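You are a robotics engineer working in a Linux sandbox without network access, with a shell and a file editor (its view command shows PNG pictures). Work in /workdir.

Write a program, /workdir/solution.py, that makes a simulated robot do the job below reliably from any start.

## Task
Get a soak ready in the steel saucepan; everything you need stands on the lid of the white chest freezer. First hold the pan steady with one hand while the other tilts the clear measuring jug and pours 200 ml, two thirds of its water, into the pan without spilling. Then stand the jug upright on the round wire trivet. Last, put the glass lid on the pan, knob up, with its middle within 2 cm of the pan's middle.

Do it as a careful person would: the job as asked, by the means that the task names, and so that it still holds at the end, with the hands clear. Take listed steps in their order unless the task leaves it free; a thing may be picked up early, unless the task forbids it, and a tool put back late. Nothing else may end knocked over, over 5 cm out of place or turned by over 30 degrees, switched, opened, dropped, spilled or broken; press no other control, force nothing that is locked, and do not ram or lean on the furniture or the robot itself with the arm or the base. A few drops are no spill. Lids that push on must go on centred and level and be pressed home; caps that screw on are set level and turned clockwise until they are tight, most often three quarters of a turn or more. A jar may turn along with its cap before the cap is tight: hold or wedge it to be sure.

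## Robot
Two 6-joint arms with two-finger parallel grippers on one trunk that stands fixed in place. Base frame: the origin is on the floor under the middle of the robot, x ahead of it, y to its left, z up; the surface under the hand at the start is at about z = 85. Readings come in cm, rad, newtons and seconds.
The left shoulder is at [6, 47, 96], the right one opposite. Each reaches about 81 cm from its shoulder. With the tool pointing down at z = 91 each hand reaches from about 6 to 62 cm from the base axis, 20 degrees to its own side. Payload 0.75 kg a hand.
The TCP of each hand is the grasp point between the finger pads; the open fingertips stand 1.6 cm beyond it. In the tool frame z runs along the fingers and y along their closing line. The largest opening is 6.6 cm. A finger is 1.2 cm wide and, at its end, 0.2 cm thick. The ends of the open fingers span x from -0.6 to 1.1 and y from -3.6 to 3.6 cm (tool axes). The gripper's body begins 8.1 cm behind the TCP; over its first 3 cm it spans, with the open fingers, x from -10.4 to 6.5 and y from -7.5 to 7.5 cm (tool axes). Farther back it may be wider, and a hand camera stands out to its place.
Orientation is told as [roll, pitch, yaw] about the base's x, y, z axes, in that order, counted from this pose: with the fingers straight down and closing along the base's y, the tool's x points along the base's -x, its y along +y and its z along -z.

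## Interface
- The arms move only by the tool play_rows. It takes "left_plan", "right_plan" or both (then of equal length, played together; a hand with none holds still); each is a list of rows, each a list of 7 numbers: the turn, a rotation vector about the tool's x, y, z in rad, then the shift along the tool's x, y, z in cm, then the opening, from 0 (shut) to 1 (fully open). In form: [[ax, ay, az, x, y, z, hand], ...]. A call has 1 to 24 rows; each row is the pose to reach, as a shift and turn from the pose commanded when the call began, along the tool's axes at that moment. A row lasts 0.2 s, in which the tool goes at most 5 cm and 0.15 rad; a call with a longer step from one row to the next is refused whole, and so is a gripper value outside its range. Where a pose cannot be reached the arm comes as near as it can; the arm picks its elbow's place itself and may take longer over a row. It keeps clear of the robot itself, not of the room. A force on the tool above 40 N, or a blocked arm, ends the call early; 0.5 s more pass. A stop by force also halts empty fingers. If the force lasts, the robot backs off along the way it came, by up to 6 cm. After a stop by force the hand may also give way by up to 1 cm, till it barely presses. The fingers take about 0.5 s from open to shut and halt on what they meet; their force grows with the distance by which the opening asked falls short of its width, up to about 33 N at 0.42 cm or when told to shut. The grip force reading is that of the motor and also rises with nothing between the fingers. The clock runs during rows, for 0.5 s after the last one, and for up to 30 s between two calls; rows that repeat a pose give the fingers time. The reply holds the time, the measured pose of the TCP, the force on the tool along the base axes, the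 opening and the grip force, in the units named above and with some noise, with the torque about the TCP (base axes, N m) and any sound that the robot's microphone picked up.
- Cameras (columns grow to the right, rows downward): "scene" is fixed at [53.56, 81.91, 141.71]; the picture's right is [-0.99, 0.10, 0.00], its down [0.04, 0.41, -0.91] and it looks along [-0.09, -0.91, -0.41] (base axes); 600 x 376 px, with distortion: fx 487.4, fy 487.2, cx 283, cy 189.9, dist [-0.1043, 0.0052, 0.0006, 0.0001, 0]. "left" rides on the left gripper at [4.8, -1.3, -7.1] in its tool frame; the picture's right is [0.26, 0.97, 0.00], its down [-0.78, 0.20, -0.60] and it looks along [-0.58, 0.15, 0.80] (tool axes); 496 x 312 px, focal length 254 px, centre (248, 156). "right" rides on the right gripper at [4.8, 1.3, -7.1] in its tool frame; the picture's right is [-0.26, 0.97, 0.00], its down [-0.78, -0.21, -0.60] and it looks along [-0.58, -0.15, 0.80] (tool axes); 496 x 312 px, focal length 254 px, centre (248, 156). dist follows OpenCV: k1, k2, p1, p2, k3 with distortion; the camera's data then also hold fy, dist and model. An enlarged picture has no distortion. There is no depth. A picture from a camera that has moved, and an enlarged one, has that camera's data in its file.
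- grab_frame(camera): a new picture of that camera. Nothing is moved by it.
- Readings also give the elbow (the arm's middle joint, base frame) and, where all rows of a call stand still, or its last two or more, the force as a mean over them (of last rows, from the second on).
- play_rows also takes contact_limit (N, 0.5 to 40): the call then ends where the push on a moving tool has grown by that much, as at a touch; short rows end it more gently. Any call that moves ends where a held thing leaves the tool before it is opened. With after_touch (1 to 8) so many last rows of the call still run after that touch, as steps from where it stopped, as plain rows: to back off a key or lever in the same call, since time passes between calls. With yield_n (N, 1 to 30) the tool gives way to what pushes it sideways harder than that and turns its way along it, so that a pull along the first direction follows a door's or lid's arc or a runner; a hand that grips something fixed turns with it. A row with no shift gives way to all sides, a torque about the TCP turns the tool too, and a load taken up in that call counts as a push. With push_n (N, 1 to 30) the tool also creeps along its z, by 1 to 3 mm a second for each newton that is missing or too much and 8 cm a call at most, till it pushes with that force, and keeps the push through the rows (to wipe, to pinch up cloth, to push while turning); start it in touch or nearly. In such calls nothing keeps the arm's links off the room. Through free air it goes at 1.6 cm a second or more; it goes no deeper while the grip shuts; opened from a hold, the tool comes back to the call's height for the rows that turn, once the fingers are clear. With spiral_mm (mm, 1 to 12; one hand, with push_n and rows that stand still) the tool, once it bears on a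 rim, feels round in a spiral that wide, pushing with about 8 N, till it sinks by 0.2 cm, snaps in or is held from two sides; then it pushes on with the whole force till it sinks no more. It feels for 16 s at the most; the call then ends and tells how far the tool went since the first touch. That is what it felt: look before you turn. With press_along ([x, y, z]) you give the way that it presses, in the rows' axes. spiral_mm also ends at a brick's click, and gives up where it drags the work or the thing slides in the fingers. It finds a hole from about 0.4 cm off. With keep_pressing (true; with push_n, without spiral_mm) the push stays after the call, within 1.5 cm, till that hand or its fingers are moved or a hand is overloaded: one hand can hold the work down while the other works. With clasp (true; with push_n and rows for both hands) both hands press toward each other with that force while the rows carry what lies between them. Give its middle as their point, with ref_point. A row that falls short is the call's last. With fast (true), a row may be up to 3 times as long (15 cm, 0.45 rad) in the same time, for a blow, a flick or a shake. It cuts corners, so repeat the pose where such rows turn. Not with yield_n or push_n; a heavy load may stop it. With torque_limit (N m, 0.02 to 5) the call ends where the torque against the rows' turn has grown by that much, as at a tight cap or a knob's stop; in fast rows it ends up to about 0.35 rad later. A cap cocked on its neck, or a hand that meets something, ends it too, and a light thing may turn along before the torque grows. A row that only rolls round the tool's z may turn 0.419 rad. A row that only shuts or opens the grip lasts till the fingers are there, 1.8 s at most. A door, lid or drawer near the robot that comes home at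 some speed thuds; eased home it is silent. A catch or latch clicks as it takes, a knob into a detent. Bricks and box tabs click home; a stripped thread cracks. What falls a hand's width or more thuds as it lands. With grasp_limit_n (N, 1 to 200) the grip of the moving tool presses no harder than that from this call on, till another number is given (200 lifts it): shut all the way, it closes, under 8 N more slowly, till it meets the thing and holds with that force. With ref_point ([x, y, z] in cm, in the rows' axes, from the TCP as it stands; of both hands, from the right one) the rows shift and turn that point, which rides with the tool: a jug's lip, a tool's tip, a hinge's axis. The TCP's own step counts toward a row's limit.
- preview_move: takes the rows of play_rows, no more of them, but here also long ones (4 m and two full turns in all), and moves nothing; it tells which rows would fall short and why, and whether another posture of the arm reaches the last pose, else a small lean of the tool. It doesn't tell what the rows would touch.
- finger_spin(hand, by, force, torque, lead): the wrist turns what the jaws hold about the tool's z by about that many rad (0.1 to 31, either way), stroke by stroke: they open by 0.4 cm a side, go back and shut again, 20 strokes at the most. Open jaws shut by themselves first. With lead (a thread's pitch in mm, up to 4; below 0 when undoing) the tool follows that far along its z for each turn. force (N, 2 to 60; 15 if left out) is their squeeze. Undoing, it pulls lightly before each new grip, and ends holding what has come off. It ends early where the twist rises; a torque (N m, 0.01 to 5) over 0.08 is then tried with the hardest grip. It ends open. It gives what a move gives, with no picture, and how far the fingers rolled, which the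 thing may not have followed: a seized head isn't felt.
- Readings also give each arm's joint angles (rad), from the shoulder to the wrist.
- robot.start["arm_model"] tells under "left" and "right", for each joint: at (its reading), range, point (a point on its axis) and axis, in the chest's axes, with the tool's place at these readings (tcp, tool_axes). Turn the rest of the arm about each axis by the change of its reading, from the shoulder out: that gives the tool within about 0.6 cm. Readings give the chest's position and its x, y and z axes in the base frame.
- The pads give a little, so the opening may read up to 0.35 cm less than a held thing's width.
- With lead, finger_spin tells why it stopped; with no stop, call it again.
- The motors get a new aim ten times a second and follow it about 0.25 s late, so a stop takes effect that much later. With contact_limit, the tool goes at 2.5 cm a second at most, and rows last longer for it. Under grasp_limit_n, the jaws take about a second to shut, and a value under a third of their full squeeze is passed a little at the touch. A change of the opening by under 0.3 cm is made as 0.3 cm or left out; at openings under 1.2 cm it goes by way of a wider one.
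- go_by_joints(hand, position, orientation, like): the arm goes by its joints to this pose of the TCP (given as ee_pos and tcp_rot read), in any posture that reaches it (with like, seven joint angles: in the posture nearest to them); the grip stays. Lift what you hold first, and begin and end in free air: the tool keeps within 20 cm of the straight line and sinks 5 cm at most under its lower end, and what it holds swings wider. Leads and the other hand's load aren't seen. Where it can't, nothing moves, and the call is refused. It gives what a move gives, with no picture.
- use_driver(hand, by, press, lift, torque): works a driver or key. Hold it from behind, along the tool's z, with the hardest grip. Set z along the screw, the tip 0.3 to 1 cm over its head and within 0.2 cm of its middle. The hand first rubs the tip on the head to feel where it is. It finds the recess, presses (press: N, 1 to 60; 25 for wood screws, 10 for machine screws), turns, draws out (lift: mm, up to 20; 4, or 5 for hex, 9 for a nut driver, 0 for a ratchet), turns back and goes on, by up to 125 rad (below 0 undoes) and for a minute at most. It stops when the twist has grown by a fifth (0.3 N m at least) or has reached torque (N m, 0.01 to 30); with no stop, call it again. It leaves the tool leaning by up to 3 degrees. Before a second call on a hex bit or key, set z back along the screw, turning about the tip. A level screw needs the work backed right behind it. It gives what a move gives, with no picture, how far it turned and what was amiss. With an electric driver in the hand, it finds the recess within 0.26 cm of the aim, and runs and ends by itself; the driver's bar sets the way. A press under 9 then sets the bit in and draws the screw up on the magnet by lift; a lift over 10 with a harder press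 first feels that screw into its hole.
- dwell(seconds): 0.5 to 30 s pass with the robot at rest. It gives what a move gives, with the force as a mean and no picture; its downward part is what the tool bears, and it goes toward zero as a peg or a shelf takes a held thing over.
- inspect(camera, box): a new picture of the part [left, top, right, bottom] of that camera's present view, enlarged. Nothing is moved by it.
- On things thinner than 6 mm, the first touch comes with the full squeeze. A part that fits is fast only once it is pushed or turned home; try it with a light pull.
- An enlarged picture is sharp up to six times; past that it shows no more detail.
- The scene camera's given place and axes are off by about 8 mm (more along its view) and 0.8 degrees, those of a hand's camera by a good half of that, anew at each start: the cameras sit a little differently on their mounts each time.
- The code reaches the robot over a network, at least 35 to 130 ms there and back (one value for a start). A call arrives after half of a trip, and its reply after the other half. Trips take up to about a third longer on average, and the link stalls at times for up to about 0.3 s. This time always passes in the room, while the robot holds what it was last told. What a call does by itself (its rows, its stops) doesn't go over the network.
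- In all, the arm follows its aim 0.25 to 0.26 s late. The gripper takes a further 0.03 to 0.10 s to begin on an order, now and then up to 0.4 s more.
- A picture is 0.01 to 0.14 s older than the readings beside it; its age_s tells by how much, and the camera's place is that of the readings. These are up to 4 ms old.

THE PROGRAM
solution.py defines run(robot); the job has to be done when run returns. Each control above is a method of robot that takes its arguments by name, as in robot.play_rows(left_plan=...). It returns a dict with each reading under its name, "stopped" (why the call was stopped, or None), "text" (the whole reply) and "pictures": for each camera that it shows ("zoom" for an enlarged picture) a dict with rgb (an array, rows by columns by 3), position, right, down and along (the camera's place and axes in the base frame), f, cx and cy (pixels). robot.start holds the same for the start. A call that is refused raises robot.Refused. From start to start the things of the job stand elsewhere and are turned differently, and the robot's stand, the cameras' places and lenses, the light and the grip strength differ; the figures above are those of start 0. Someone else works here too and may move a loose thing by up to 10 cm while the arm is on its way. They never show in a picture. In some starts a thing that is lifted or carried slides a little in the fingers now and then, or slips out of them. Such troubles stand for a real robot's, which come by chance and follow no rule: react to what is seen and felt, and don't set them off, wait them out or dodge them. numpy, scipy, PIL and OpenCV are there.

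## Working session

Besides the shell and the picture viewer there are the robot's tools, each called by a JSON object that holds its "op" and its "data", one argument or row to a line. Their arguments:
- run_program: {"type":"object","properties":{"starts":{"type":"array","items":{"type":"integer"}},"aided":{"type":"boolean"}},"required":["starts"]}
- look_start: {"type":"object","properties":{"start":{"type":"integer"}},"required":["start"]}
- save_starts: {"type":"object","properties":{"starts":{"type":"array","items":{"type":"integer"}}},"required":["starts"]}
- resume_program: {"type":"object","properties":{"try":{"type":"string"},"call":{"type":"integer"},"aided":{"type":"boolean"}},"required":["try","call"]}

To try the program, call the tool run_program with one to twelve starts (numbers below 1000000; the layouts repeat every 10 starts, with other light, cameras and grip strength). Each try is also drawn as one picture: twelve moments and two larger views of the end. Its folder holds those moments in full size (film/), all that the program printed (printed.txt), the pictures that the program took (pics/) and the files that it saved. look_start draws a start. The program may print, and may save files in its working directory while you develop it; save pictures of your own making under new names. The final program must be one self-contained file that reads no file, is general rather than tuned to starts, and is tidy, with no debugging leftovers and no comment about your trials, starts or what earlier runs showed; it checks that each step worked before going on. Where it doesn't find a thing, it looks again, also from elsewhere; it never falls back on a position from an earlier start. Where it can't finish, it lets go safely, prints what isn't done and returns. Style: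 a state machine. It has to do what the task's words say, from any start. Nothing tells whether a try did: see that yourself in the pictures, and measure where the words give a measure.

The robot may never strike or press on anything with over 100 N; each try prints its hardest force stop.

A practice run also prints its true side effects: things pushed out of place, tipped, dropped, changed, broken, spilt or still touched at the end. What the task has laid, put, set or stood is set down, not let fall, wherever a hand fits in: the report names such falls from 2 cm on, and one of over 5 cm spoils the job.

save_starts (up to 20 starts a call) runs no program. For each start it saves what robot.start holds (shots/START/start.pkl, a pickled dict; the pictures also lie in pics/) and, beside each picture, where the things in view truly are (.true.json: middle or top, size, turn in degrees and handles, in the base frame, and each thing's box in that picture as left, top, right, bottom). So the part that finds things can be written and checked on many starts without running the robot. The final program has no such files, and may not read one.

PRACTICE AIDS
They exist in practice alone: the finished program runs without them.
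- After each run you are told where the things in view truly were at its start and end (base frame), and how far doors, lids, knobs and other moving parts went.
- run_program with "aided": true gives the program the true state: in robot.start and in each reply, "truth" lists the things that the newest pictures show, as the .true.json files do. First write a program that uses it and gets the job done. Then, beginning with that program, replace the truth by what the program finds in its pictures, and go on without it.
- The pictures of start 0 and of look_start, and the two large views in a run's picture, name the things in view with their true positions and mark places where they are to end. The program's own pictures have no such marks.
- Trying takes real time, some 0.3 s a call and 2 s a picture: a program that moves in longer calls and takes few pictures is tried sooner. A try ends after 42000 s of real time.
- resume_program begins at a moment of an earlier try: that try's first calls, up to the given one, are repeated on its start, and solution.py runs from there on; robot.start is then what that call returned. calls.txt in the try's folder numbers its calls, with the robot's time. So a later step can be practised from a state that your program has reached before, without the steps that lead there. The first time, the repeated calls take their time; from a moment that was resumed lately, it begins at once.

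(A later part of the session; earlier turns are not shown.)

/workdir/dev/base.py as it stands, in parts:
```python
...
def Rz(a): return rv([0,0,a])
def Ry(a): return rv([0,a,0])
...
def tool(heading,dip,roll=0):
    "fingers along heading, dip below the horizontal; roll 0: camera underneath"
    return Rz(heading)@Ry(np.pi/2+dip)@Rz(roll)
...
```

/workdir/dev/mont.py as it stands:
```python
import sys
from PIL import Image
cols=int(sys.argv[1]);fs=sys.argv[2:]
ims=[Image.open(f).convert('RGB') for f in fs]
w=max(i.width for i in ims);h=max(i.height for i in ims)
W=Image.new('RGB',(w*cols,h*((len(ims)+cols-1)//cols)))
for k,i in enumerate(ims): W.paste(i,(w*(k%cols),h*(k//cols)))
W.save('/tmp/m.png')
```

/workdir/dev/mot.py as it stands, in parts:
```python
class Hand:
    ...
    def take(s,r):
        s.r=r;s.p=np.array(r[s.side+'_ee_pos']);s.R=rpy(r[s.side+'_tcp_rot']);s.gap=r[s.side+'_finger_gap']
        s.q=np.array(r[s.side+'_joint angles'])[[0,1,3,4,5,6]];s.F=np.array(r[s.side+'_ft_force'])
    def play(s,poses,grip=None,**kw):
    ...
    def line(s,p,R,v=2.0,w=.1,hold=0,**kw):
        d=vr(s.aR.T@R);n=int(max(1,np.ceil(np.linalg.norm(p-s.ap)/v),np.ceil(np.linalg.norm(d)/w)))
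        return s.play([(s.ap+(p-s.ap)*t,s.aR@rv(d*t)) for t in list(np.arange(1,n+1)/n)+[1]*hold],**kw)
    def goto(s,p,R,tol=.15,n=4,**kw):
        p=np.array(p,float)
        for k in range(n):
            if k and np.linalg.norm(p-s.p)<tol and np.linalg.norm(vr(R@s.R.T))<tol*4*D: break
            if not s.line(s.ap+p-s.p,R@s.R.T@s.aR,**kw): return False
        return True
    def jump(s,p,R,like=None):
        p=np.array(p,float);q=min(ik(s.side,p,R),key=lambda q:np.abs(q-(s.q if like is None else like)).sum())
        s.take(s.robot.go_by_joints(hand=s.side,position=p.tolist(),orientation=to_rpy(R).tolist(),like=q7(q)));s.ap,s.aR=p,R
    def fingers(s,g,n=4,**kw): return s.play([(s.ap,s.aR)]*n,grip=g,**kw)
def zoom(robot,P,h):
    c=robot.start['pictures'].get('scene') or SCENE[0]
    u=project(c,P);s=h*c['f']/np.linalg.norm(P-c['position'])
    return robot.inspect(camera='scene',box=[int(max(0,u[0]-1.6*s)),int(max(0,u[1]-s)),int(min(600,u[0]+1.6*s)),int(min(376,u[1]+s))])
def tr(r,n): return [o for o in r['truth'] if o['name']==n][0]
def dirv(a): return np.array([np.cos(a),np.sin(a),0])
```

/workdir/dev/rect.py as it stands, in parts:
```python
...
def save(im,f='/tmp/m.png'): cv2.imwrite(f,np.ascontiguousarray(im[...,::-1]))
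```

```bash
cd /workdir; head -24 runs/004_start1/printed.txt | cut -c1-230 | sed "s/'size': \[17.3, 12.0, 14.5\], //"; ls runs/004_start1/pics/*.png | xargs -n1 basename | tr '\n' ' '; python3 dev/mont.py 3 $(ls runs/004_start1/pics/*zoom.png | sed -n '2p;4p;7p;9p;12p;15p') $(ls runs/004_start1/pics/*right.png | sed -n '2p;4p') $(ls runs/004_start1/pics/*left.png | tail -1)
```

```text
left 2.21 [27.06 12.3  93.39] [ 1.22  0.14  1.89 -0.49  1.01  1.47] {'name': 'saucepan', 'centre': [38.7, 12.0, 89.9], 'size': [34.4, 17.8, 9.7], 'yaw': -179.0, 'tilt': 0, 'foot_top_z': [85.0, 94.8], 'handles': [[27.8, 11.8, 93.5]
pre 16.7 [ 28.28 -17.82  96.66] aim [-0.01 -0.06  0.11] q [ 1.43  0.02  2.39 -1.54  1.13  2.35] gap 3.58 0.1 F [-1.6 -0.5  4.5]
     {'centre': [34.6, -8.8, 92.2], 'yaw': -82.0, 'tilt': 0, 'foot_top_z': [85.0, 99.5], 'handles': [[35.8, -16.8, 93.0]]}
in 20.0 [ 36.15 -16.69  93.81] aim [0.19 0.42 0.45] q [ 1.18  0.19  2.29 -1.77  0.97  2.44] gap 3.58 0.0 F [ -6.9 -11.8   2.9]
     {'centre': [35.5, -7.8, 92.3], 'yaw': -77.0, 'tilt': 0, 'foot_top_z': [85.0, 99.5], 'handles': [[37.3, -15.7, 93.0]]}
shut 22.0 [ 36.25 -16.64  93.91] aim [0.09 0.37 0.35] q [ 1.17  0.19  2.28 -1.76  0.97  2.45] gap 0.99 32.9 F [-3.4 -7.   3.9]
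     {'centre': [35.5, -7.4, 92.3], 'yaw': -77.0, 'tilt': 0, 'foot_top_z': [85.0, 99.6], 'handles': [[37.3, -15.2, 93.1]]}
lift 26.6 [ 35.72 -16.68  98.18] aim [ 0.05 -0.15  1.99] q [ 1.19  0.07  2.26 -1.66  0.96  2.27] gap 0.96 32.6 F [  6.1  12.1 -11. ]
     {'centre': [35.2, -7.8, 95.9], 'yaw': -78.0, 'tilt': 5, 'foot_top_z': [87.8, 103.9], 'handles': [[36.8, -15.5, 97.3]]}
0 36.4 [ 59.76 -13.65  99.45] aim [10.12  1.58  2.18] q [ 0.56  0.44  1.63 -3.01  0.14  3.05] gap 0.96 33.1 F [-14.8  -6.5  -3.7]
     {'centre': [55.8, -5.5, 96.2], 'yaw': -53.0, 'tilt': 6, 'foot_top_z': [88.0, 104.4], 'handles': [[60.6, -11.9, 97.9]]}
30 43.1 [ 62.55  -8.75 105.26] aim [8.45 1.83 3.43] q [ 0.66  0.54  1.27 -1.24  0.24  0.73] gap 0.96 32.9 F [ 7.8  5.2 -3.5]
     {'centre': [60.2, -3.9, 98.1], 'yaw': -50.0, 'tilt': 39, 'foot_top_z': [86.7, 109.5], 'handles': [[64.0, -8.3, 103.7]]}
50 49.0 [ 58.15  -2.65 107.38] aim [7.28 0.53 4.84] q [ 0.84  0.58  1.17 -1.38  0.51  0.56] gap 0.96 32.8 F [16.  19.6 -4.8]
     {'centre': [57.2, -0.1, 99.4], 'yaw': -47.0, 'tilt': 58, 'foot_top_z': [87.8, 111.0], 'handles': [[59.7, -2.7, 106.6]]}
60 55.4 [ 56.29  -0.72 111.64] aim [7.01 0.18 4.  ] q [ 0.91  0.58  1.09 -1.42  0.6   0.42] gap 0.96 33.7 F [12.9 13.8 -2.9]
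     {'centre': [56.3, 1.0, 103.6], 'yaw': -49.0, 'tilt': 67, 'foot_top_z': [92.6, 114.6], 'handles': [[57.9, -0.8, 111.2]]}
66 60.9 [ 55.43   0.04 113.26] aim [7.14 0.57 1.52] q [ 0.94  0.58  1.06 -1.46  0.64  0.36] gap 0.93 32.8 F [-1.9 -3.9  1.3]
     {'centre': [55.9, 1.3, 105.2], 'yaw': -51.0, 'tilt': 72, 'foot_top_z': [94.6, 115.8], 'handles': [[57.1, -0.1, 113.1]]}
70 66.2 [ 54.86   1.04 112.45] aim [7.15 0.62 1.68] q [ 0.96  0.61  1.04 -1.48  0.68  0.3 ] gap 0.93 33.7 F [-5.1 -9.  -0.8]
     {'centre': [55.6, 1.5, 104.5], 'yaw': -45.0, 'tilt': 77, 'foot_top_z': [94.1, 114.8], 'handles': [[56.5, 0.8, 112.5]]}
73 70.2 [ 54.59   1.69 112.54] aim [7.1  0.46 1.71] q [ 0.97  0.63  1.01 -1.49  0.7   0.26] gap 0.93 32.8 F [-10.2 -17.1  -3.6]
     {'centre': [55.5, 1.9, 104.6], 'yaw': -43.0, 'tilt': 79, 'foot_top_z': [94.5, 114.7], 'handles': [[56.2, 1.4, 112.6]]}
76 74.9 [ 54.23   2.26 112.98] aim [6.8  0.32 1.61] q [ 0.99  0.64  1.   -1.53  0.71  0.24] gap 0.93 32.7 F [2.9 4.6 2.8]
000_left.png 000_right.png 000_scene.png 009_left.png 015_zoom.png 016_right.png 020_zoom.png 021_right.png 023_zoom.png 029_zoom.png 030_right.png 036_zoom.png 041_zoom.png 046_zoom.png 051_zoom.png 056_zoom.png 061_zoom.png 065_zoom.png 069_zoom.png 070_left.png 075_zoom.png 080_zoom.png 085_zoom.png 
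```

View /tmp/m.png

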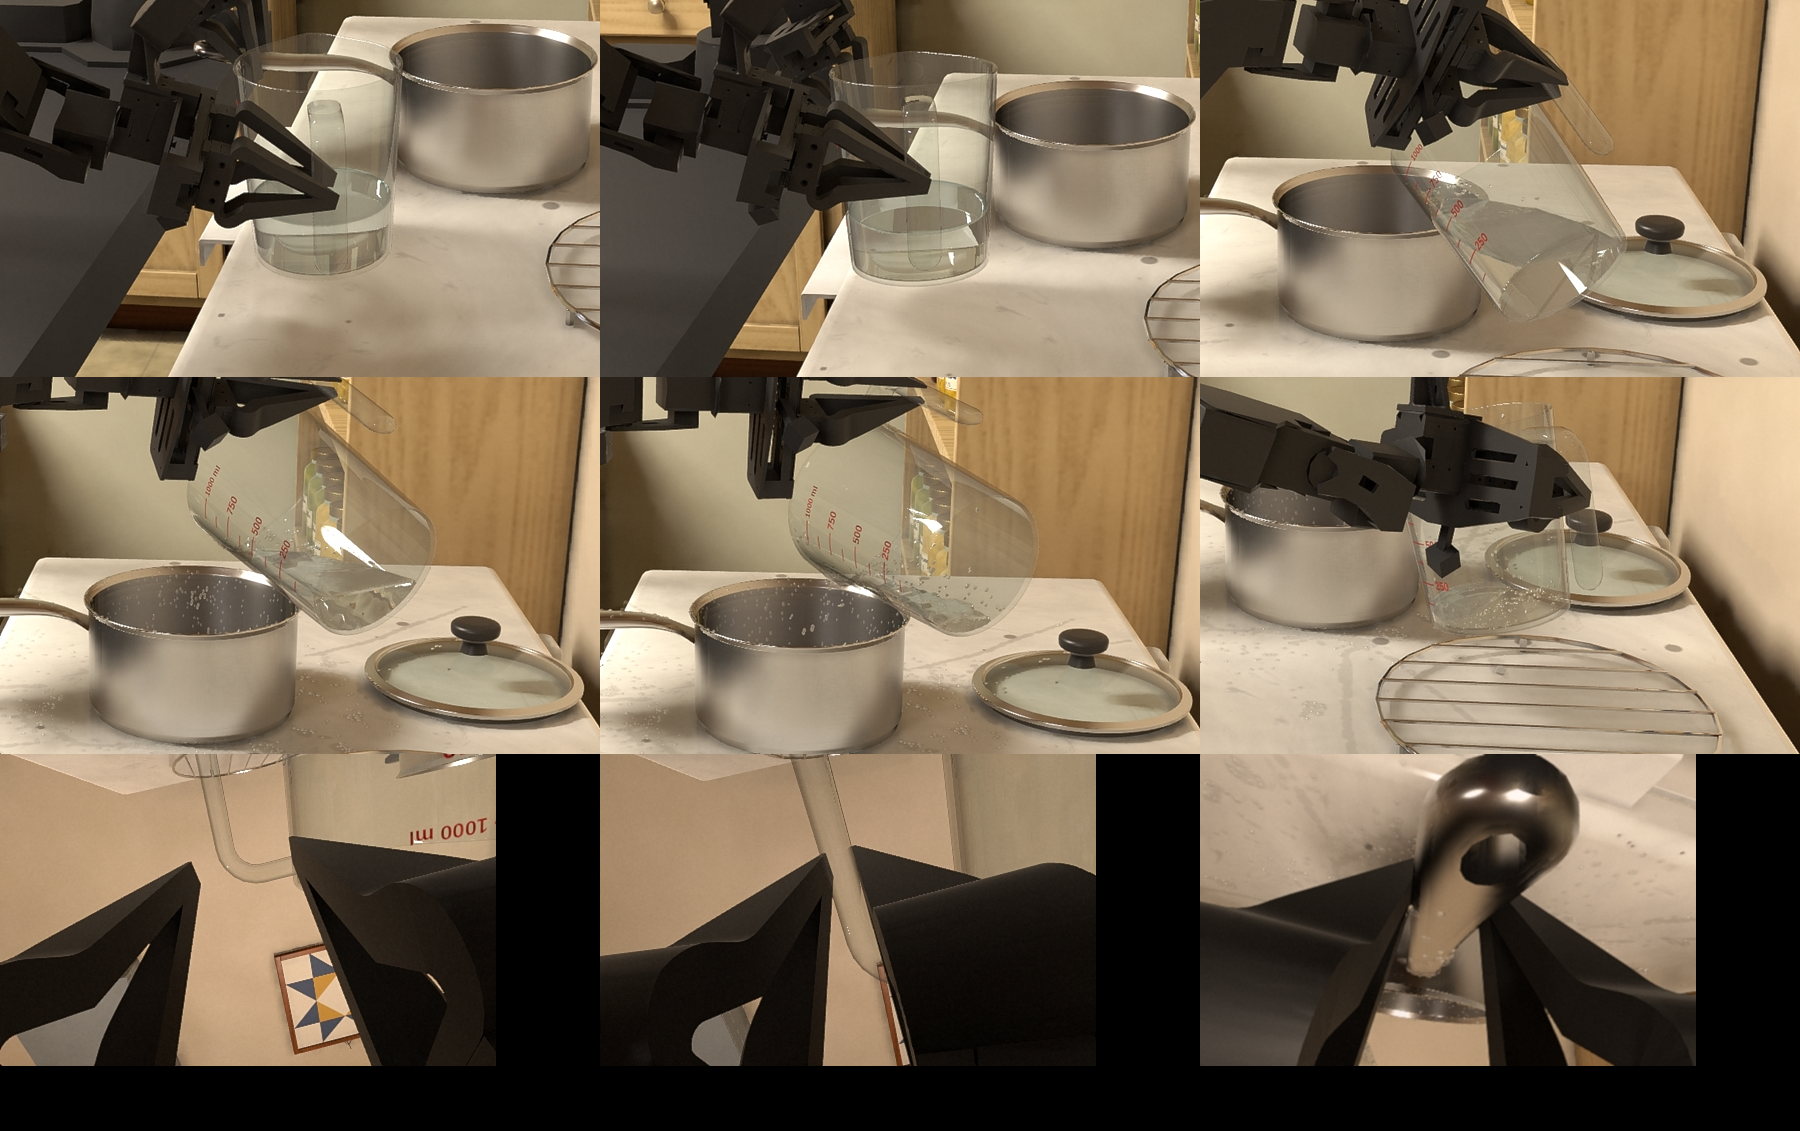

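```bash
cd /workdir; python3 - <<'E'
from PIL import Image
fs=['046','051','061','069']
W=Image.new('RGB',(1800,1130))
for k,f in enumerate(fs):
    W.paste(Image.open(f'runs/004_start1/pics/{f}_zoom.png').resize((900,565),Image.LANCZOS),(900*(k%2),565*(k//2)))
W.save('/tmp/m.png')
E
sed -n '28,62p' runs/004_start1/calls.txt | cut -c1-110 | tr '\n' ';'; ls runs/004_start1/film
```

```text
28 33.1 s play_rows;29 33.8 s play_rows;30 36.4 s dwell;31 36.4 s inspect;32 39.4 s play_rows;33 40.5 s play_rows;34 43.1 s dwell;35 43.1 s inspect;36 45.5 s play_rows;37 46.5 s play_rows;38 49.0 s dwell;39 49.1 s inspect;40 51.9 s play_rows;41 52.8 s play_rows;42 55.4 s dwell;43 55.4 s inspect;44 57.4 s play_rows;45 58.3 s play_rows;46 60.9 s dwell;47 60.9 s inspect;48 62.7 s play_rows;49 63.7 s play_rows;50 66.2 s dwell;51 66.3 s inspect;52 67.6 s play_rows;53 70.2 s dwell;54 70.2 s inspect;55 71.6 s play_rows;56 72.4 s play_rows;57 74.9 s dwell;58 75.0 s inspect;59 75.0 s grab_frame;60 77.7 s play_rows;61 78.8 s play_rows;62 81.4 s dwell;00_0s.png
01_5s.png
02_19s.png
03_25s.png
04_32s.png
05_46s.png
06_52s.png
07_63s.png
08_70s.png
09_78s.png
10_90s.png
11_93s.png
```

View /tmp/m.png

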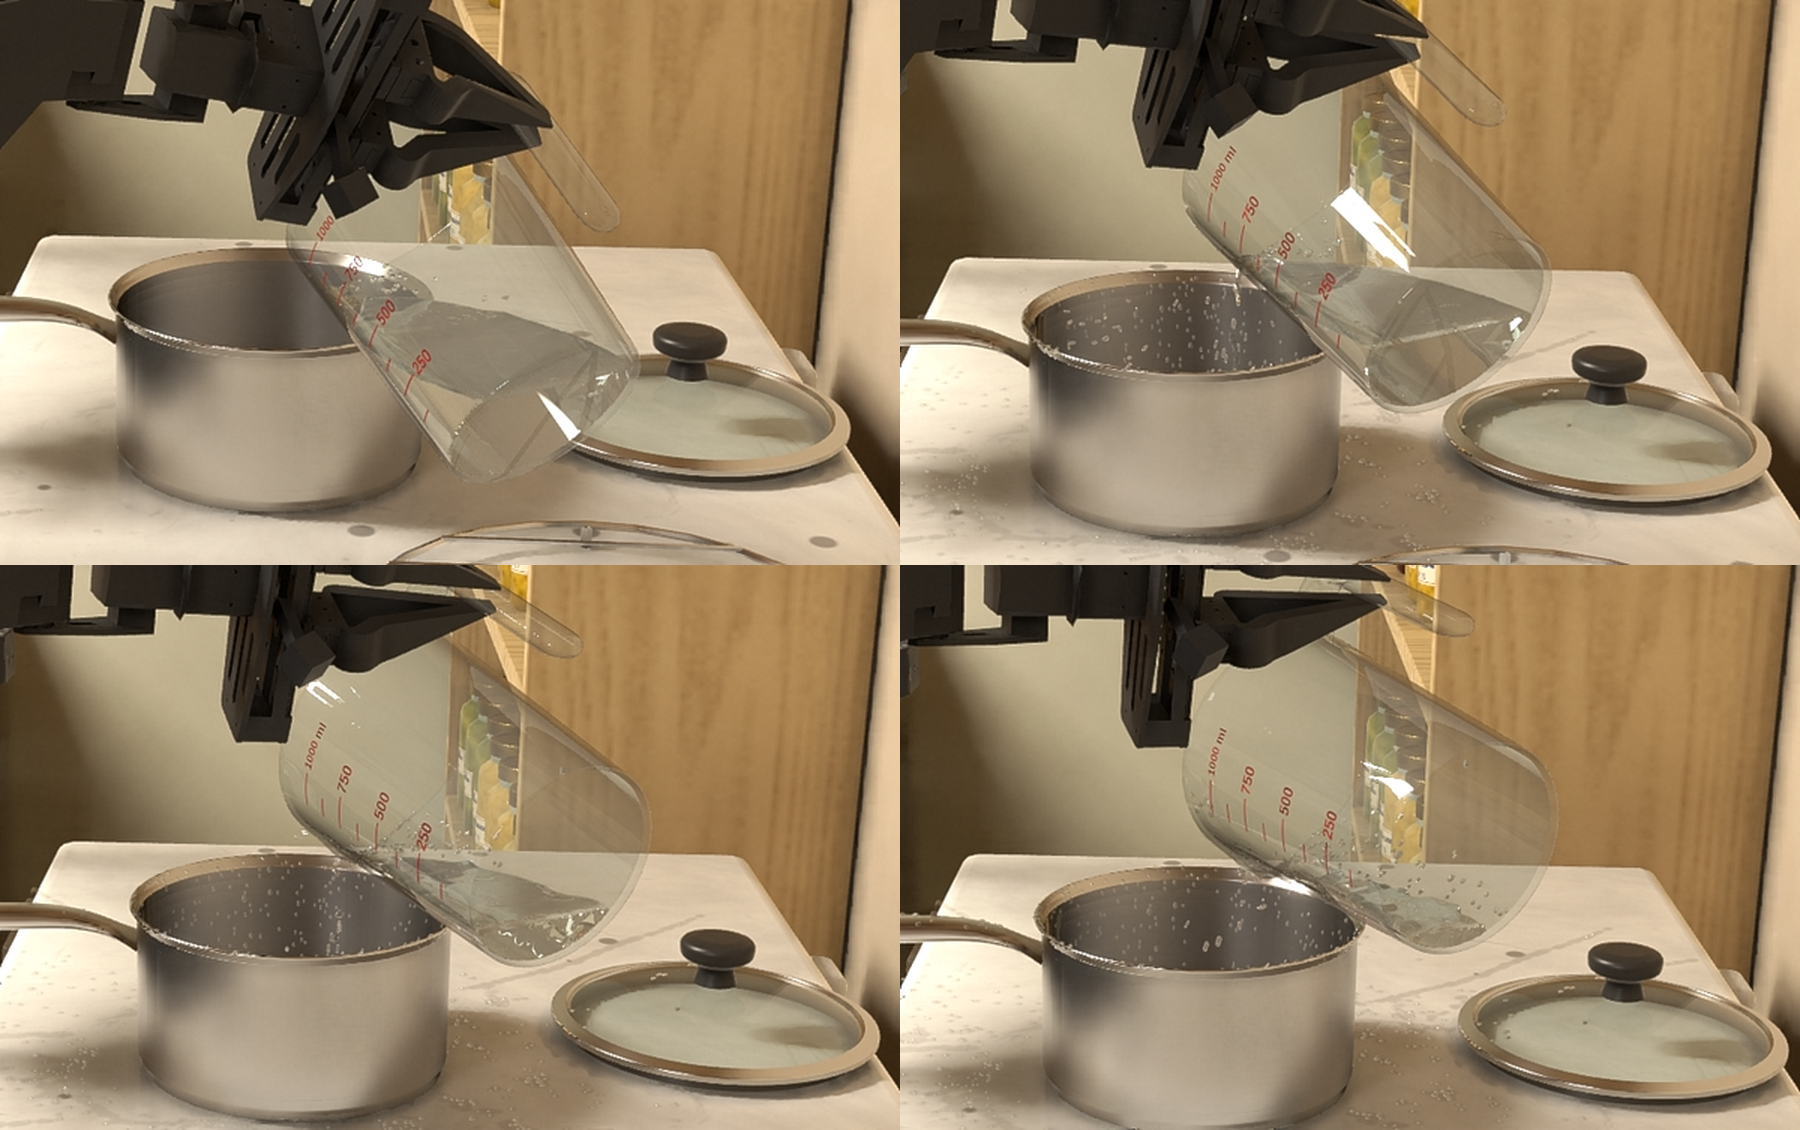

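```bash
cd /workdir; cat >> dev/mot.py <<'E'
def true_jug(o):
    c=np.array(o['centre']);h=np.array(o['handles'][0])-c;t=o['tilt']*D
    # handle point is (-8.05,0,0.75) from the box middle, in the jug frame
    psi=np.arctan2(-h[1],-h[0]);e=np.arctan2(h[2],np.hypot(h[0],h[1]))-np.arctan2(.75,8.05)
    if t>50*D: psi=(o['yaw']+180)*D;e=t
    R=Rz(psi)@Ry(e);return c-R@[-1.35,0,7.25],R
E
cat > /tmp/body.py <<'E'
def run(robot):
    import time
    Rr=Hand(robot,'right');L=Hand(robot,'left');log=[]
    j=tr(robot.start,'measuring jug');pan=np.array(tr(robot.start,'saucepan')['centre'])+[8.3,0,0];pan[2]=85
    y=j['yaw']*D;J=np.array(j['centre'])-1.35*dirv(y);J[2]=85
    LIP=np.array([7.3,0,14.5]);psi=118*D
    def rep(t,pic,h=13):
        r=zoom(robot,pic,h);log.append((t,Rr.r,r));o=tr(r,'measuring jug');p,R=true_jug(o)
        print(t,Rr.r['clock'],Rr.p,'aim',Rr.ap-Rr.p,'q',Rr.q,'gap',Rr.gap,'tilt',o['tilt'],'yaw',o['yaw'],'base',p,'lip',p+R@LIP-pan)
        return p,R
    W=pan-8*dirv(psi)+[0,0,14]
    rep('start',J+[0,0,7],9)
    RL=tool(0,70*D);g=pan+[-20,0,8.6]
    L.jump(g-10*RL[:,2],RL);L.fingers(.8);L.goto(g,RL);L.fingers(0,6,grasp_limit_n=15)
    rep('bg',W,15)
    dl=20*D
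    G=np.array([-9.4,0,9.0]);RG=tool(-np.pi/2,dl)   # in the jug frame
    Rj=Rz(y+np.pi);p=J+Rj@G;R=Rj@RG
    Rr.jump(p-9*R[:,2]+[0,0,10],R);Rr.fingers(.6);
    for d in(12,8,5):
        Rr.goto(p-d*R[:,2]-.9*R[:,1],R);log.append(('pre',Rr.r,robot.grab_frame(camera='right')))
    Rr.goto(p+.4*R[:,2]-.9*R[:,1],R,v=1);rep('in',J+[0,0,8])
    Rr.fingers(0,6);rep('shut',J+[0,0,8])
    Rr.goto(Rr.p+[0,0,4],R,v=.7);pj,Rj=rep('lift',J+[0,0,12])
    log.append(('lift',Rr.r,robot.grab_frame(camera='right')))
    st={}
    def calib(pj,Rj): st['G']=Rj.T@(Rr.p-pj);st['RG']=Rj.T@Rr.R
    calib(pj,Rj)
    def pose(th,back,z,ps=psi):
        Rj=Rz(ps)@Ry(th*D);lip=pan-back*dirv(psi)+[0,0,z];return lip+Rj@(st['G']-LIP),Rj@st['RG']
    for th,b,z,ps in((0,14,20,95*D),(25,10,18,105*D),(48,4,15,psi)):
        Rr.goto(*pose(th,b,z,ps),v=1,w=.05,n=1)
    Rr.goto(*pose(52,3.5,14),v=1,w=.03,n=2);calib(*rep(52,W,15))
    Rr.goto(*pose(55,3,12.8),v=.5,w=.02,n=2);calib(*rep(55,W,15))
    for th,b,z in((58,3,12.2),(62,3,11.8),(66,3,11.4),(70,3,11.2)):
        Rr.goto(*pose(th,b,z),v=.3,w=.006,n=1);rep(th,W,15)
    Rr.take(robot.dwell(seconds=1));rep('wait',W,15)
    Rr.goto(*pose(55,3,13),v=.5,w=.04,n=1);rep('back',W,15)
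    for th,b,z,ps in((48,4,15,psi),(25,10,18,105*D),(0,14,20,95*D)):
        Rr.goto(*pose(th,b,z,ps),v=1,w=.05,n=1)
    p,R=rep('up',pan-21*dirv(psi)+[0,0,11],10)
    for k in(1,3,6):
        Rr.take(robot.dwell(seconds=k));rep('up',p+[0,0,4],7)
    L.fingers(.8);L.goto(L.p+[0,0,12],RL,n=1)
    R=tool(-30*D,90*D);L.jump(pan+[-6,3,25],R);log.append(('pan',L.r,robot.grab_frame(camera='left')))
    pickle.dump(log,open('log.pkl','wb'))
E
cat dev/base.py dev/mot.py /tmp/body.py > solution.py
```

```text
(no output)
```

{"op": "run_program", "data": {
  "starts": [0],
  "aided": true
}}

```text
start 0: the program ran to its end; ended at 87 s after 65 calls; force stops 0; side effects: spilled 7 ml or g; measuring cup is still touched; something was spilt; picture: runs/005_start0/film.png
truly, at the start (base frame, cm): saucepan middle [38.7, 12.2, 89.9], turned 180.0 degrees; measuring jug middle [39.6, -18.0, 92.2], turned -107.0 degrees; wire trivet top [63.0, -10.0, 86.5], turned 145.0 degrees; saucepan lid middle [72.1, 14.0, 87.9], turned -13.0 degrees; chest freezer lid middle [53.8, 10.0, 82.2], turned to -0.0 degrees (shut 0.0, open 80.0)
truly, at the end (base frame, cm): saucepan middle [38.7, 11.8, 89.9], turned -177.0 degrees; measuring jug middle [55.0, -9.7, 99.6], turned -88.0 degrees; wire trivet top [63.0, -10.0, 86.5], turned 145.0 degrees; saucepan lid middle [72.1, 14.0, 87.9], turned -13.0 degrees; wire trivet middle [63.0, -10.0, 85.7], turned 180.0 degrees; chest freezer lid middle [53.8, 10.0, 82.2], turned to -0.0 degrees (shut 0.0, open 80.0)
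truly, parts that move: chest freezer lid turns from 0 (shut) to 80 (open) degrees: -0 at the start, -0 to -0 on the way, -0 at the end
4] gap 4.0 tilt 0 yaw -107.0 base [ 40.12 -16.57  85.06] lip [ -4.74 -21.89  14.6 ]
shut 28.2 [ 37.43 -26.52  93.68] aim [0.22 0.11 0.73] q [ 1.09  0.17  2.32 -1.49  1.18  2.45] gap 0.46 tilt 0 yaw -113.0 base [ 40.55 -18.22  85.06] lip [ -3.58 -23.8   14.6 ]
lift 32.9 [ 37.53 -26.35  97.94] aim [0.07 0.11 1.54] q [ 1.09  0.06  2.28 -1.44  1.2   2.29] gap 0.46 tilt 3 yaw -111.0 base [ 40.07 -18.35  88.7 ] lip [ -4.03 -23.15  17.86]
52 44.5 [ 55.88  -3.23 108.16] aim [-0.09  0.07  2.14] q [ 0.89  0.52  1.23 -1.33  0.59  0.58] gap 0.46 tilt 52 yaw -59.0 base [56.11 -5.98 94.97] lip [ 0.91 -4.54 13.15]
55 46.3 [ 55.58  -1.25 108.45] aim [-0.13  0.06  2.19] q [ 0.94  0.61  1.09 -1.31  0.72  0.5 ] gap 0.46 tilt 55 yaw -62.0 base [56.02 -4.66 95.24] lip [ 1.48 -2.68 12.57]
58 48.9 [ 55.28  -0.64 108.78] aim [-0.18 -0.    2.15] q [ 0.95  0.63  1.05 -1.32  0.76  0.45] gap 0.46 tilt 58 yaw -62.0 base [56.05 -4.6  95.71] lip [ 1.46 -2.52 12.21]
62 52.0 [ 54.82   0.06 109.11] aim [-0.16 -0.03  2.2 ] q [ 0.97  0.64  1.02 -1.33  0.78  0.39] gap 0.44 tilt 62 yaw -61.0 base [56.   -4.54 96.3 ] lip [ 1.13 -2.55 11.67]
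66 55.4 [ 54.42   0.87 109.56] aim [-0.16 -0.08  2.17] q [ 0.99  0.67  0.98 -1.35  0.81  0.34] gap 0.44 tilt 66 yaw -61.0 base [55.94 -4.51 96.92] lip [ 1.08 -2.53 11.15]
70 58.8 [ 54.11   1.57 110.28] aim [-0.29 -0.01  1.92] q [ 1.01  0.69  0.93 -1.38  0.85  0.27] gap 0.44 tilt 70 yaw -61.0 base [56.08 -4.65 97.95] lip [ 1.26 -2.75 11.05]
wait 60.6 [ 54.11   1.59 110.31] aim [-0.29 -0.03  1.89] q [ 1.01  0.69  0.93 -1.38  0.85  0.27] gap 0.44 tilt 70 yaw -62.0 base [55.98 -4.61 98.05] lip [ 1.41 -2.57 11.15]
back 62.8 [ 55.74  -1.06 108.15] aim [-0.53 -0.19  2.62] q [ 0.94  0.63  1.06 -1.31  0.74  0.48] gap 0.44 tilt 56 yaw -63.0 base [56.19 -4.68 94.93] lip [ 1.88 -2.53 11.98]
up 69.5 [ 55.93 -16.49 101.  ] aim [-0.08 -0.35  3.25] q [ 0.73  0.34  1.72 -1.66  0.55  1.97] gap 0.44 tilt 4 yaw -88.0 base [55.05 -8.11 92.06] lip [  7.78 -13.1   21.6 ]
up 71.3 [ 55.92 -16.52 101.04] aim [-0.07 -0.32  3.21] q [ 0.73  0.34  1.72 -1.67  0.55  1.98] gap 0.44 tilt 4 yaw -88.0 base [54.93 -8.11 92.06] lip [  7.57 -13.1   21.6 ]
up 75.0 [ 55.9  -16.58 101.07] aim [-0.05 -0.26  3.18] q [ 0.73  0.34  1.72 -1.67  0.55  1.98] gap 0.44 tilt 4 yaw -88.0 base [54.95 -8.3  92.04] lip [  7.67 -13.11  21.49]
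up 81.8 [ 55.89 -16.65 101.2 ] aim [-0.04 -0.19  3.05] q [ 0.73  0.34  1.72 -1.67  0.55  1.98] gap 0.44 tilt 4 yaw -88.0 base [54.95 -8.2  92.26] lip [  7.68 -13.21  21.81]
```

```bash
cd /workdir; d=$(ls -d runs/* | tail -1); head -9 $d/printed.txt; python3 dev/mont.py 3 $(ls $d/pics/*zoom.png | sed -n '1p;3p;7p;9p;11p;13p;15p;17p') $(ls $d/pics/*left.png | tail -1)
```

```text
start 0.0 [ 27.72  -8.64 114.89] aim [0. 0. 0.] q [1.06 0.43 0.66 0.   2.07 1.05] gap 6.6 tilt 0 yaw -107.0 base [ 39.99 -16.75  84.94] lip [ -4.81 -21.9   14.4 ]
bg 0.0 [ 27.72  -8.64 114.89] aim [0. 0. 0.] q [1.06 0.43 0.66 0.   2.07 1.05] gap 6.6 tilt 0 yaw -107.0 base [ 39.99 -16.75  84.94] lip [ -4.81 -21.9   14.4 ]
in 25.9 [ 37.39 -26.61  93.63] aim [0.26 0.2  0.78] q [ 1.09  0.18  2.32 -1.49  1.18  2.44] gap 4.0 tilt 0 yaw -107.0 base [ 40.12 -16.57  85.06] lip [ -4.74 -21.89  14.6 ]
shut 28.2 [ 37.43 -26.52  93.68] aim [0.22 0.11 0.73] q [ 1.09  0.17  2.32 -1.49  1.18  2.45] gap 0.46 tilt 0 yaw -113.0 base [ 40.55 -18.22  85.06] lip [ -3.58 -23.8   14.6 ]
lift 32.9 [ 37.53 -26.35  97.94] aim [0.07 0.11 1.54] q [ 1.09  0.06  2.28 -1.44  1.2   2.29] gap 0.46 tilt 3 yaw -111.0 base [ 40.07 -18.35  88.7 ] lip [ -4.03 -23.15  17.86]
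52 44.5 [ 55.88  -3.23 108.16] aim [-0.09  0.07  2.14] q [ 0.89  0.52  1.23 -1.33  0.59  0.58] gap 0.46 tilt 52 yaw -59.0 base [56.11 -5.98 94.97] lip [ 0.91 -4.54 13.15]
55 46.3 [ 55.58  -1.25 108.45] aim [-0.13  0.06  2.19] q [ 0.94  0.61  1.09 -1.31  0.72  0.5 ] gap 0.46 tilt 55 yaw -62.0 base [56.02 -4.66 95.24] lip [ 1.48 -2.68 12.57]
58 48.9 [ 55.28  -0.64 108.78] aim [-0.18 -0.    2.15] q [ 0.95  0.63  1.05 -1.32  0.76  0.45] gap 0.46 tilt 58 yaw -62.0 base [56.05 -4.6  95.71] lip [ 1.46 -2.52 12.21]
62 52.0 [ 54.82   0.06 109.11] aim [-0.16 -0.03  2.2 ] q [ 0.97  0.64  1.02 -1.33  0.78  0.39] gap 0.44 tilt 62 yaw -61.0 base [56.   -4.54 96.3 ] lip [ 1.13 -2.55 11.67]
```

View /tmp/m.png

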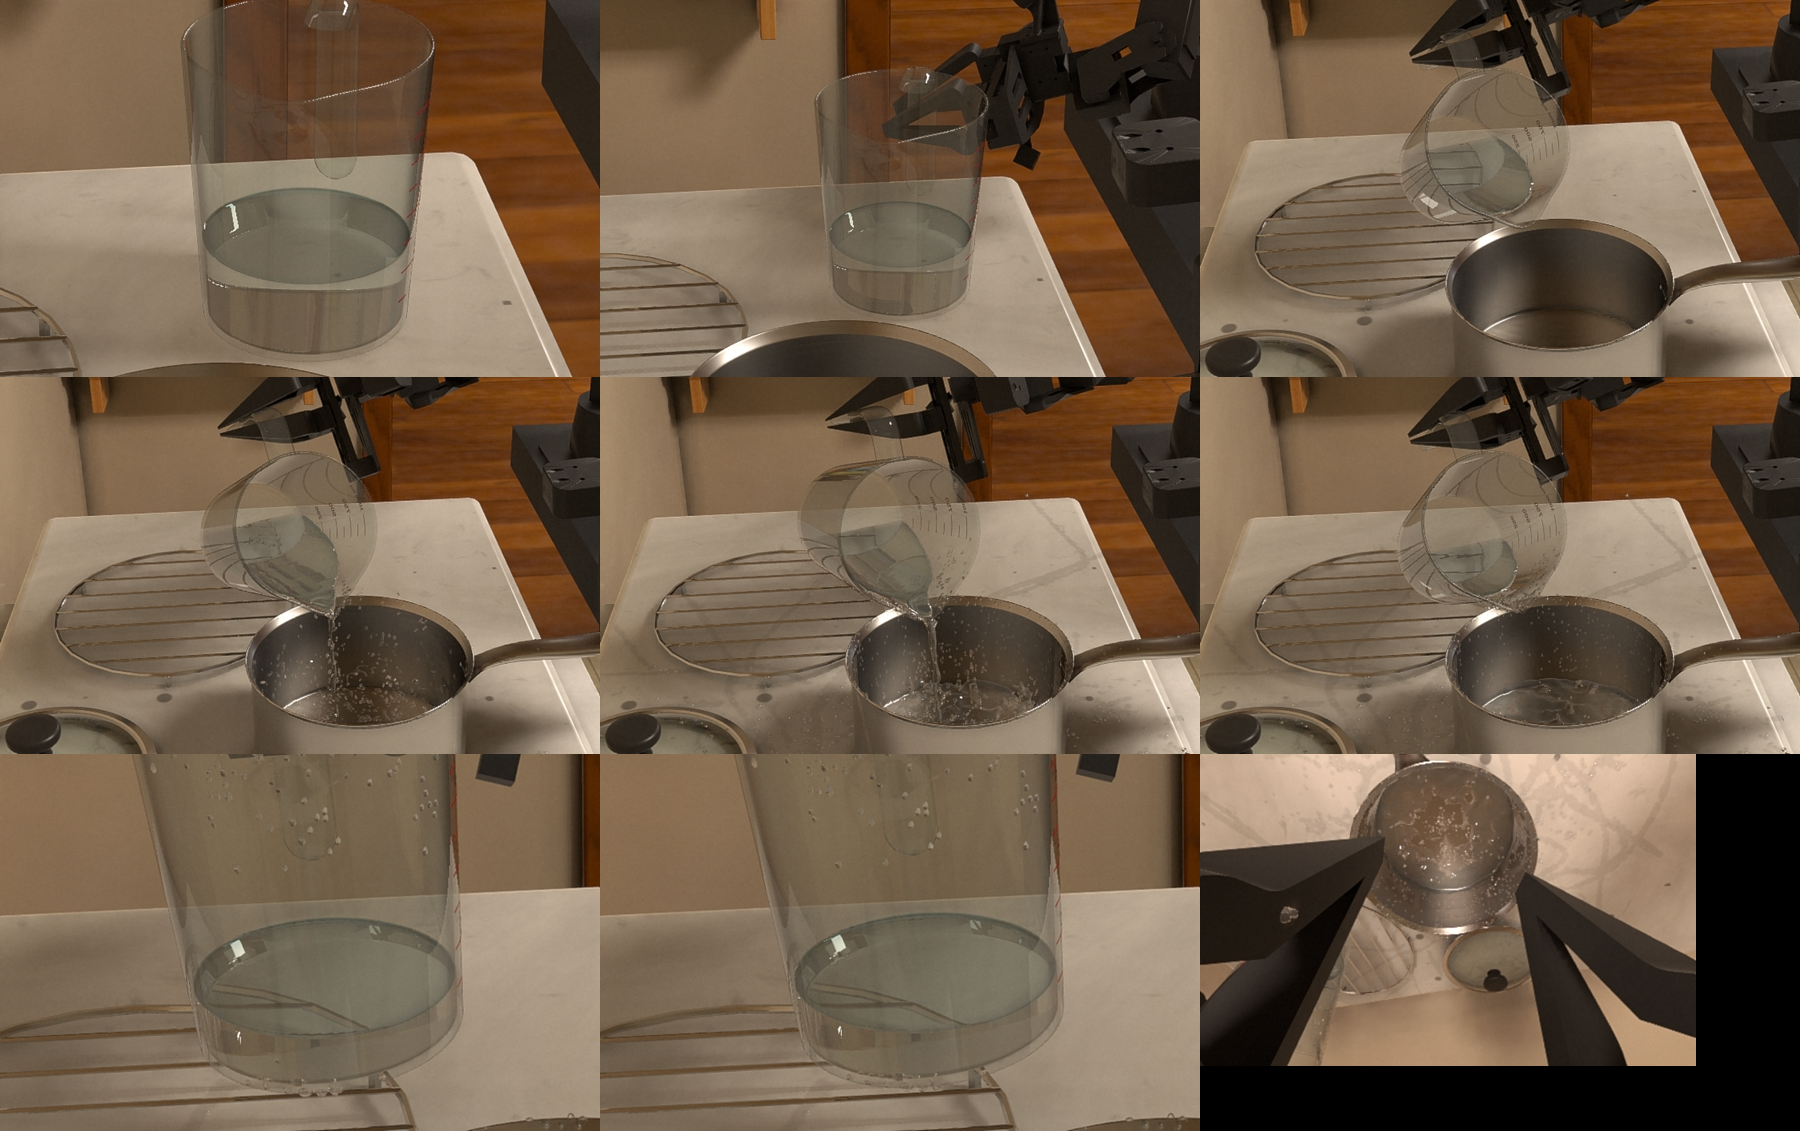

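```bash
cd /workdir; ls -l --time-style=full-iso runs/005_start0/pics/*.png runs/005_start0/*.* | awk '{print substr($7,1,8),$9}' | sed 's/runs.005_start0.//' | tr '\n' ';'; ls -l --time-style=full-iso runs/00[34]*/{solution.py,film.png} | awk '{print substr($7,1,8),$9}'; ls /tmp/bash_jobs*/ -lt --time-style=full-iso | head -20 | awk '{print substr($7,1,8)}' | tr '\n' ' '
```

```text
00:00:00 calls.txt;00:00:00 film.png;18:50:38 log.pkl;00:00:00 pics/000_left.png;00:00:00 pics/000_right.png;00:00:00 pics/000_scene.png;00:00:00 pics/001_zoom.png;00:00:00 pics/011_zoom.png;00:00:00 pics/017_right.png;00:00:00 pics/020_right.png;00:00:00 pics/022_right.png;00:00:00 pics/028_zoom.png;00:00:00 pics/030_zoom.png;00:00:00 pics/036_zoom.png;00:00:00 pics/037_right.png;00:00:00 pics/044_zoom.png;00:00:00 pics/046_zoom.png;00:00:00 pics/049_zoom.png;00:00:00 pics/051_zoom.png;00:00:00 pics/054_zoom.png;00:00:00 pics/056_zoom.png;00:00:00 pics/059_zoom.png;00:00:00 pics/061_zoom.png;00:00:00 pics/066_zoom.png;00:00:00 pics/068_zoom.png;00:00:00 pics/071_zoom.png;00:00:00 pics/074_zoom.png;00:00:00 pics/079_left.png;18:47:05 printed.txt;18:17:38 solution.py;00:00:00 runs/003_start9/film.png
13:56:29 runs/003_start9/solution.py
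00:00:00 runs/004_start1/film.png
14:01:25 runs/004_start1/solution.py
 21:27:42 
```

```bash
cd /workdir; cat > /tmp/body.py <<'E'
def run(robot):
    import time
    t0=time.time()
    key=round(float(robot.start['pictures']['scene']['position'][0]))
    # (rows to tilt, final tilt, rows held, lip behind the pan's middle)
    V={54:(5,73,8,3.),49:(15,73,3,3.),36:(8,73,6,-4.),41:(3,76,3,4.)}[key];print('variant',V)
    Rr=Hand(robot,'right');L=Hand(robot,'left');log=[]
    j=tr(robot.start,'measuring jug');pan=np.array(tr(robot.start,'saucepan')['centre'])+[8.3,0,0];pan[2]=85
    y=j['yaw']*D;J=np.array(j['centre'])-1.35*dirv(y);J[2]=85
    LIP=np.array([7.3,0,14.5]);psi=118*D
    def rep(t,pic,h=13):
        t1=time.time()-t0
        r=zoom(robot,pic,h);log.append((t,Rr.r,r));o=tr(r,'measuring jug');p,R=true_jug(o)
        print(t,int(t1),int(time.time()-t0),Rr.r['clock'],'q',Rr.q,'gap',Rr.gap,'tilt',o['tilt'],'yaw',o['yaw'],'base',p,'lip',p+R@LIP-pan)
        return p,R
    W=pan-8*dirv(psi)+[0,0,14]
    rep('start',J+[0,0,6],10)
    RL=tool(0,70*D);g=pan+[-20,0,8.6]
    L.jump(g-10*RL[:,2],RL);L.fingers(.8);L.goto(g,RL);L.fingers(0,6,grasp_limit_n=15)
    pan=np.array(tr(L.r,'saucepan')['centre'])+[8.3,0,0];pan[2]=85
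    rep('bg',W,15)
    dl=20*D
    G=np.array([-9.4,0,9.0]);RG=tool(-np.pi/2,dl)   # in the jug frame
    Rj=Rz(y+np.pi);p=J+Rj@G;R=Rj@RG
    Rr.jump(p-9*R[:,2]+[0,0,10],R);Rr.fingers(.7);
    for d in(12,8,5):
        Rr.goto(p-d*R[:,2]-.9*R[:,1],R);log.append(('pre',Rr.r,robot.grab_frame(camera='right')))
    Rr.goto(p+.6*R[:,2]-1.1*R[:,1],R,v=1);rep('in',J+[0,0,8])
    Rr.fingers(0,6);rep('shut',J+[0,0,8])
    Rr.goto(Rr.p+[0,0,4],R,v=.7);pj,Rj=rep('lift',J+[0,0,12])
    log.append(('lift',Rr.r,robot.grab_frame(camera='right')))
    st={}
    def calib(pj,Rj): st['G']=Rj.T@(Rr.p-pj);st['RG']=Rj.T@Rr.R
    calib(pj,Rj)
    def pose(th,back,z,ps=psi):
        Rj=Rz(ps)@Ry(th*D);lip=pan-back*dirv(psi)+[0,0,z];return lip+Rj@(st['G']-LIP),Rj@st['RG']
    n,top,hold,b=V
    zf=lambda th:np.interp(th,[48,52,58,62,66,70,76],[14.5,13.4,12.2,11.7,11.3,11.0,11.0])+(max(0,3-b)*max(0,1/np.tan(th*D)-.1))
    for th,bb,z,ps in((0,14,20,95*D),(25,10,18,105*D),(45,4,16,psi)):
        Rr.goto(*pose(th,bb,z,ps),v=1,w=.05,n=1)
    Rr.goto(*pose(48,b,zf(48)+.5),v=1,w=.03,n=2);calib(*rep(48,W,15))
    Rr.goto(*pose(50,b,zf(50)),v=.5,w=.02,n=2);calib(*rep(50,W,15))
    dp=Rr.ap-Rr.p;dR=Rr.aR@Rr.R.T
    def rows(ths): return [(lambda P:(P[0]+dp,dR@P[1]))(pose(t,b,zf(t))) for t in ths]
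    ths=list(np.linspace(50,top,n+1)[1:])+[top]*hold
    if top==76: ths=[57,64,70,76]+[76]*hold
    Rr.play(rows(ths));rep('top',W,15)
    Rr.play(rows([top-7,top-14,top-21,48]));rep('back',W,15)
    for th,bb,z,ps in((25,10,18,105*D),(0,14,20,95*D)):
        Rr.goto(*pose(th,bb,z,ps),v=2,w=.09,n=1)
    p,R=rep('up',pan-21*dirv(psi)+[0,0,11],10);calib(p,R)
    tv=np.array(tr(robot.start,'wire trivet')['top'])
    Rj=Rz(85*D)
    Rr.goto(tv+[0,0,3]+Rj@st['G'],Rj@st['RG']);calib(*rep('over',tv+[0,0,9],10))
    Rr.goto(tv+[0,0,-.2]+Rj@st['G'],Rj@st['RG'],v=.5,n=2);rep('down',tv+[0,0,6],10)
    Rr.fingers(.45,5);Rr.line(Rr.ap-8*Rr.aR[:,2],Rr.aR,v=1);rep('free',tv+[0,0,6],10);rep('free',tv+[0,0,2],5)
    L.fingers(.8);L.goto(L.p+[0,0,12],RL,n=1)
    rep('pan',pan+[0,0,5],15)
    pickle.dump(log,open('log.pkl','wb'))
E
cat dev/base.py dev/mot.py /tmp/body.py > solution.py
```

```text
(no output)
```

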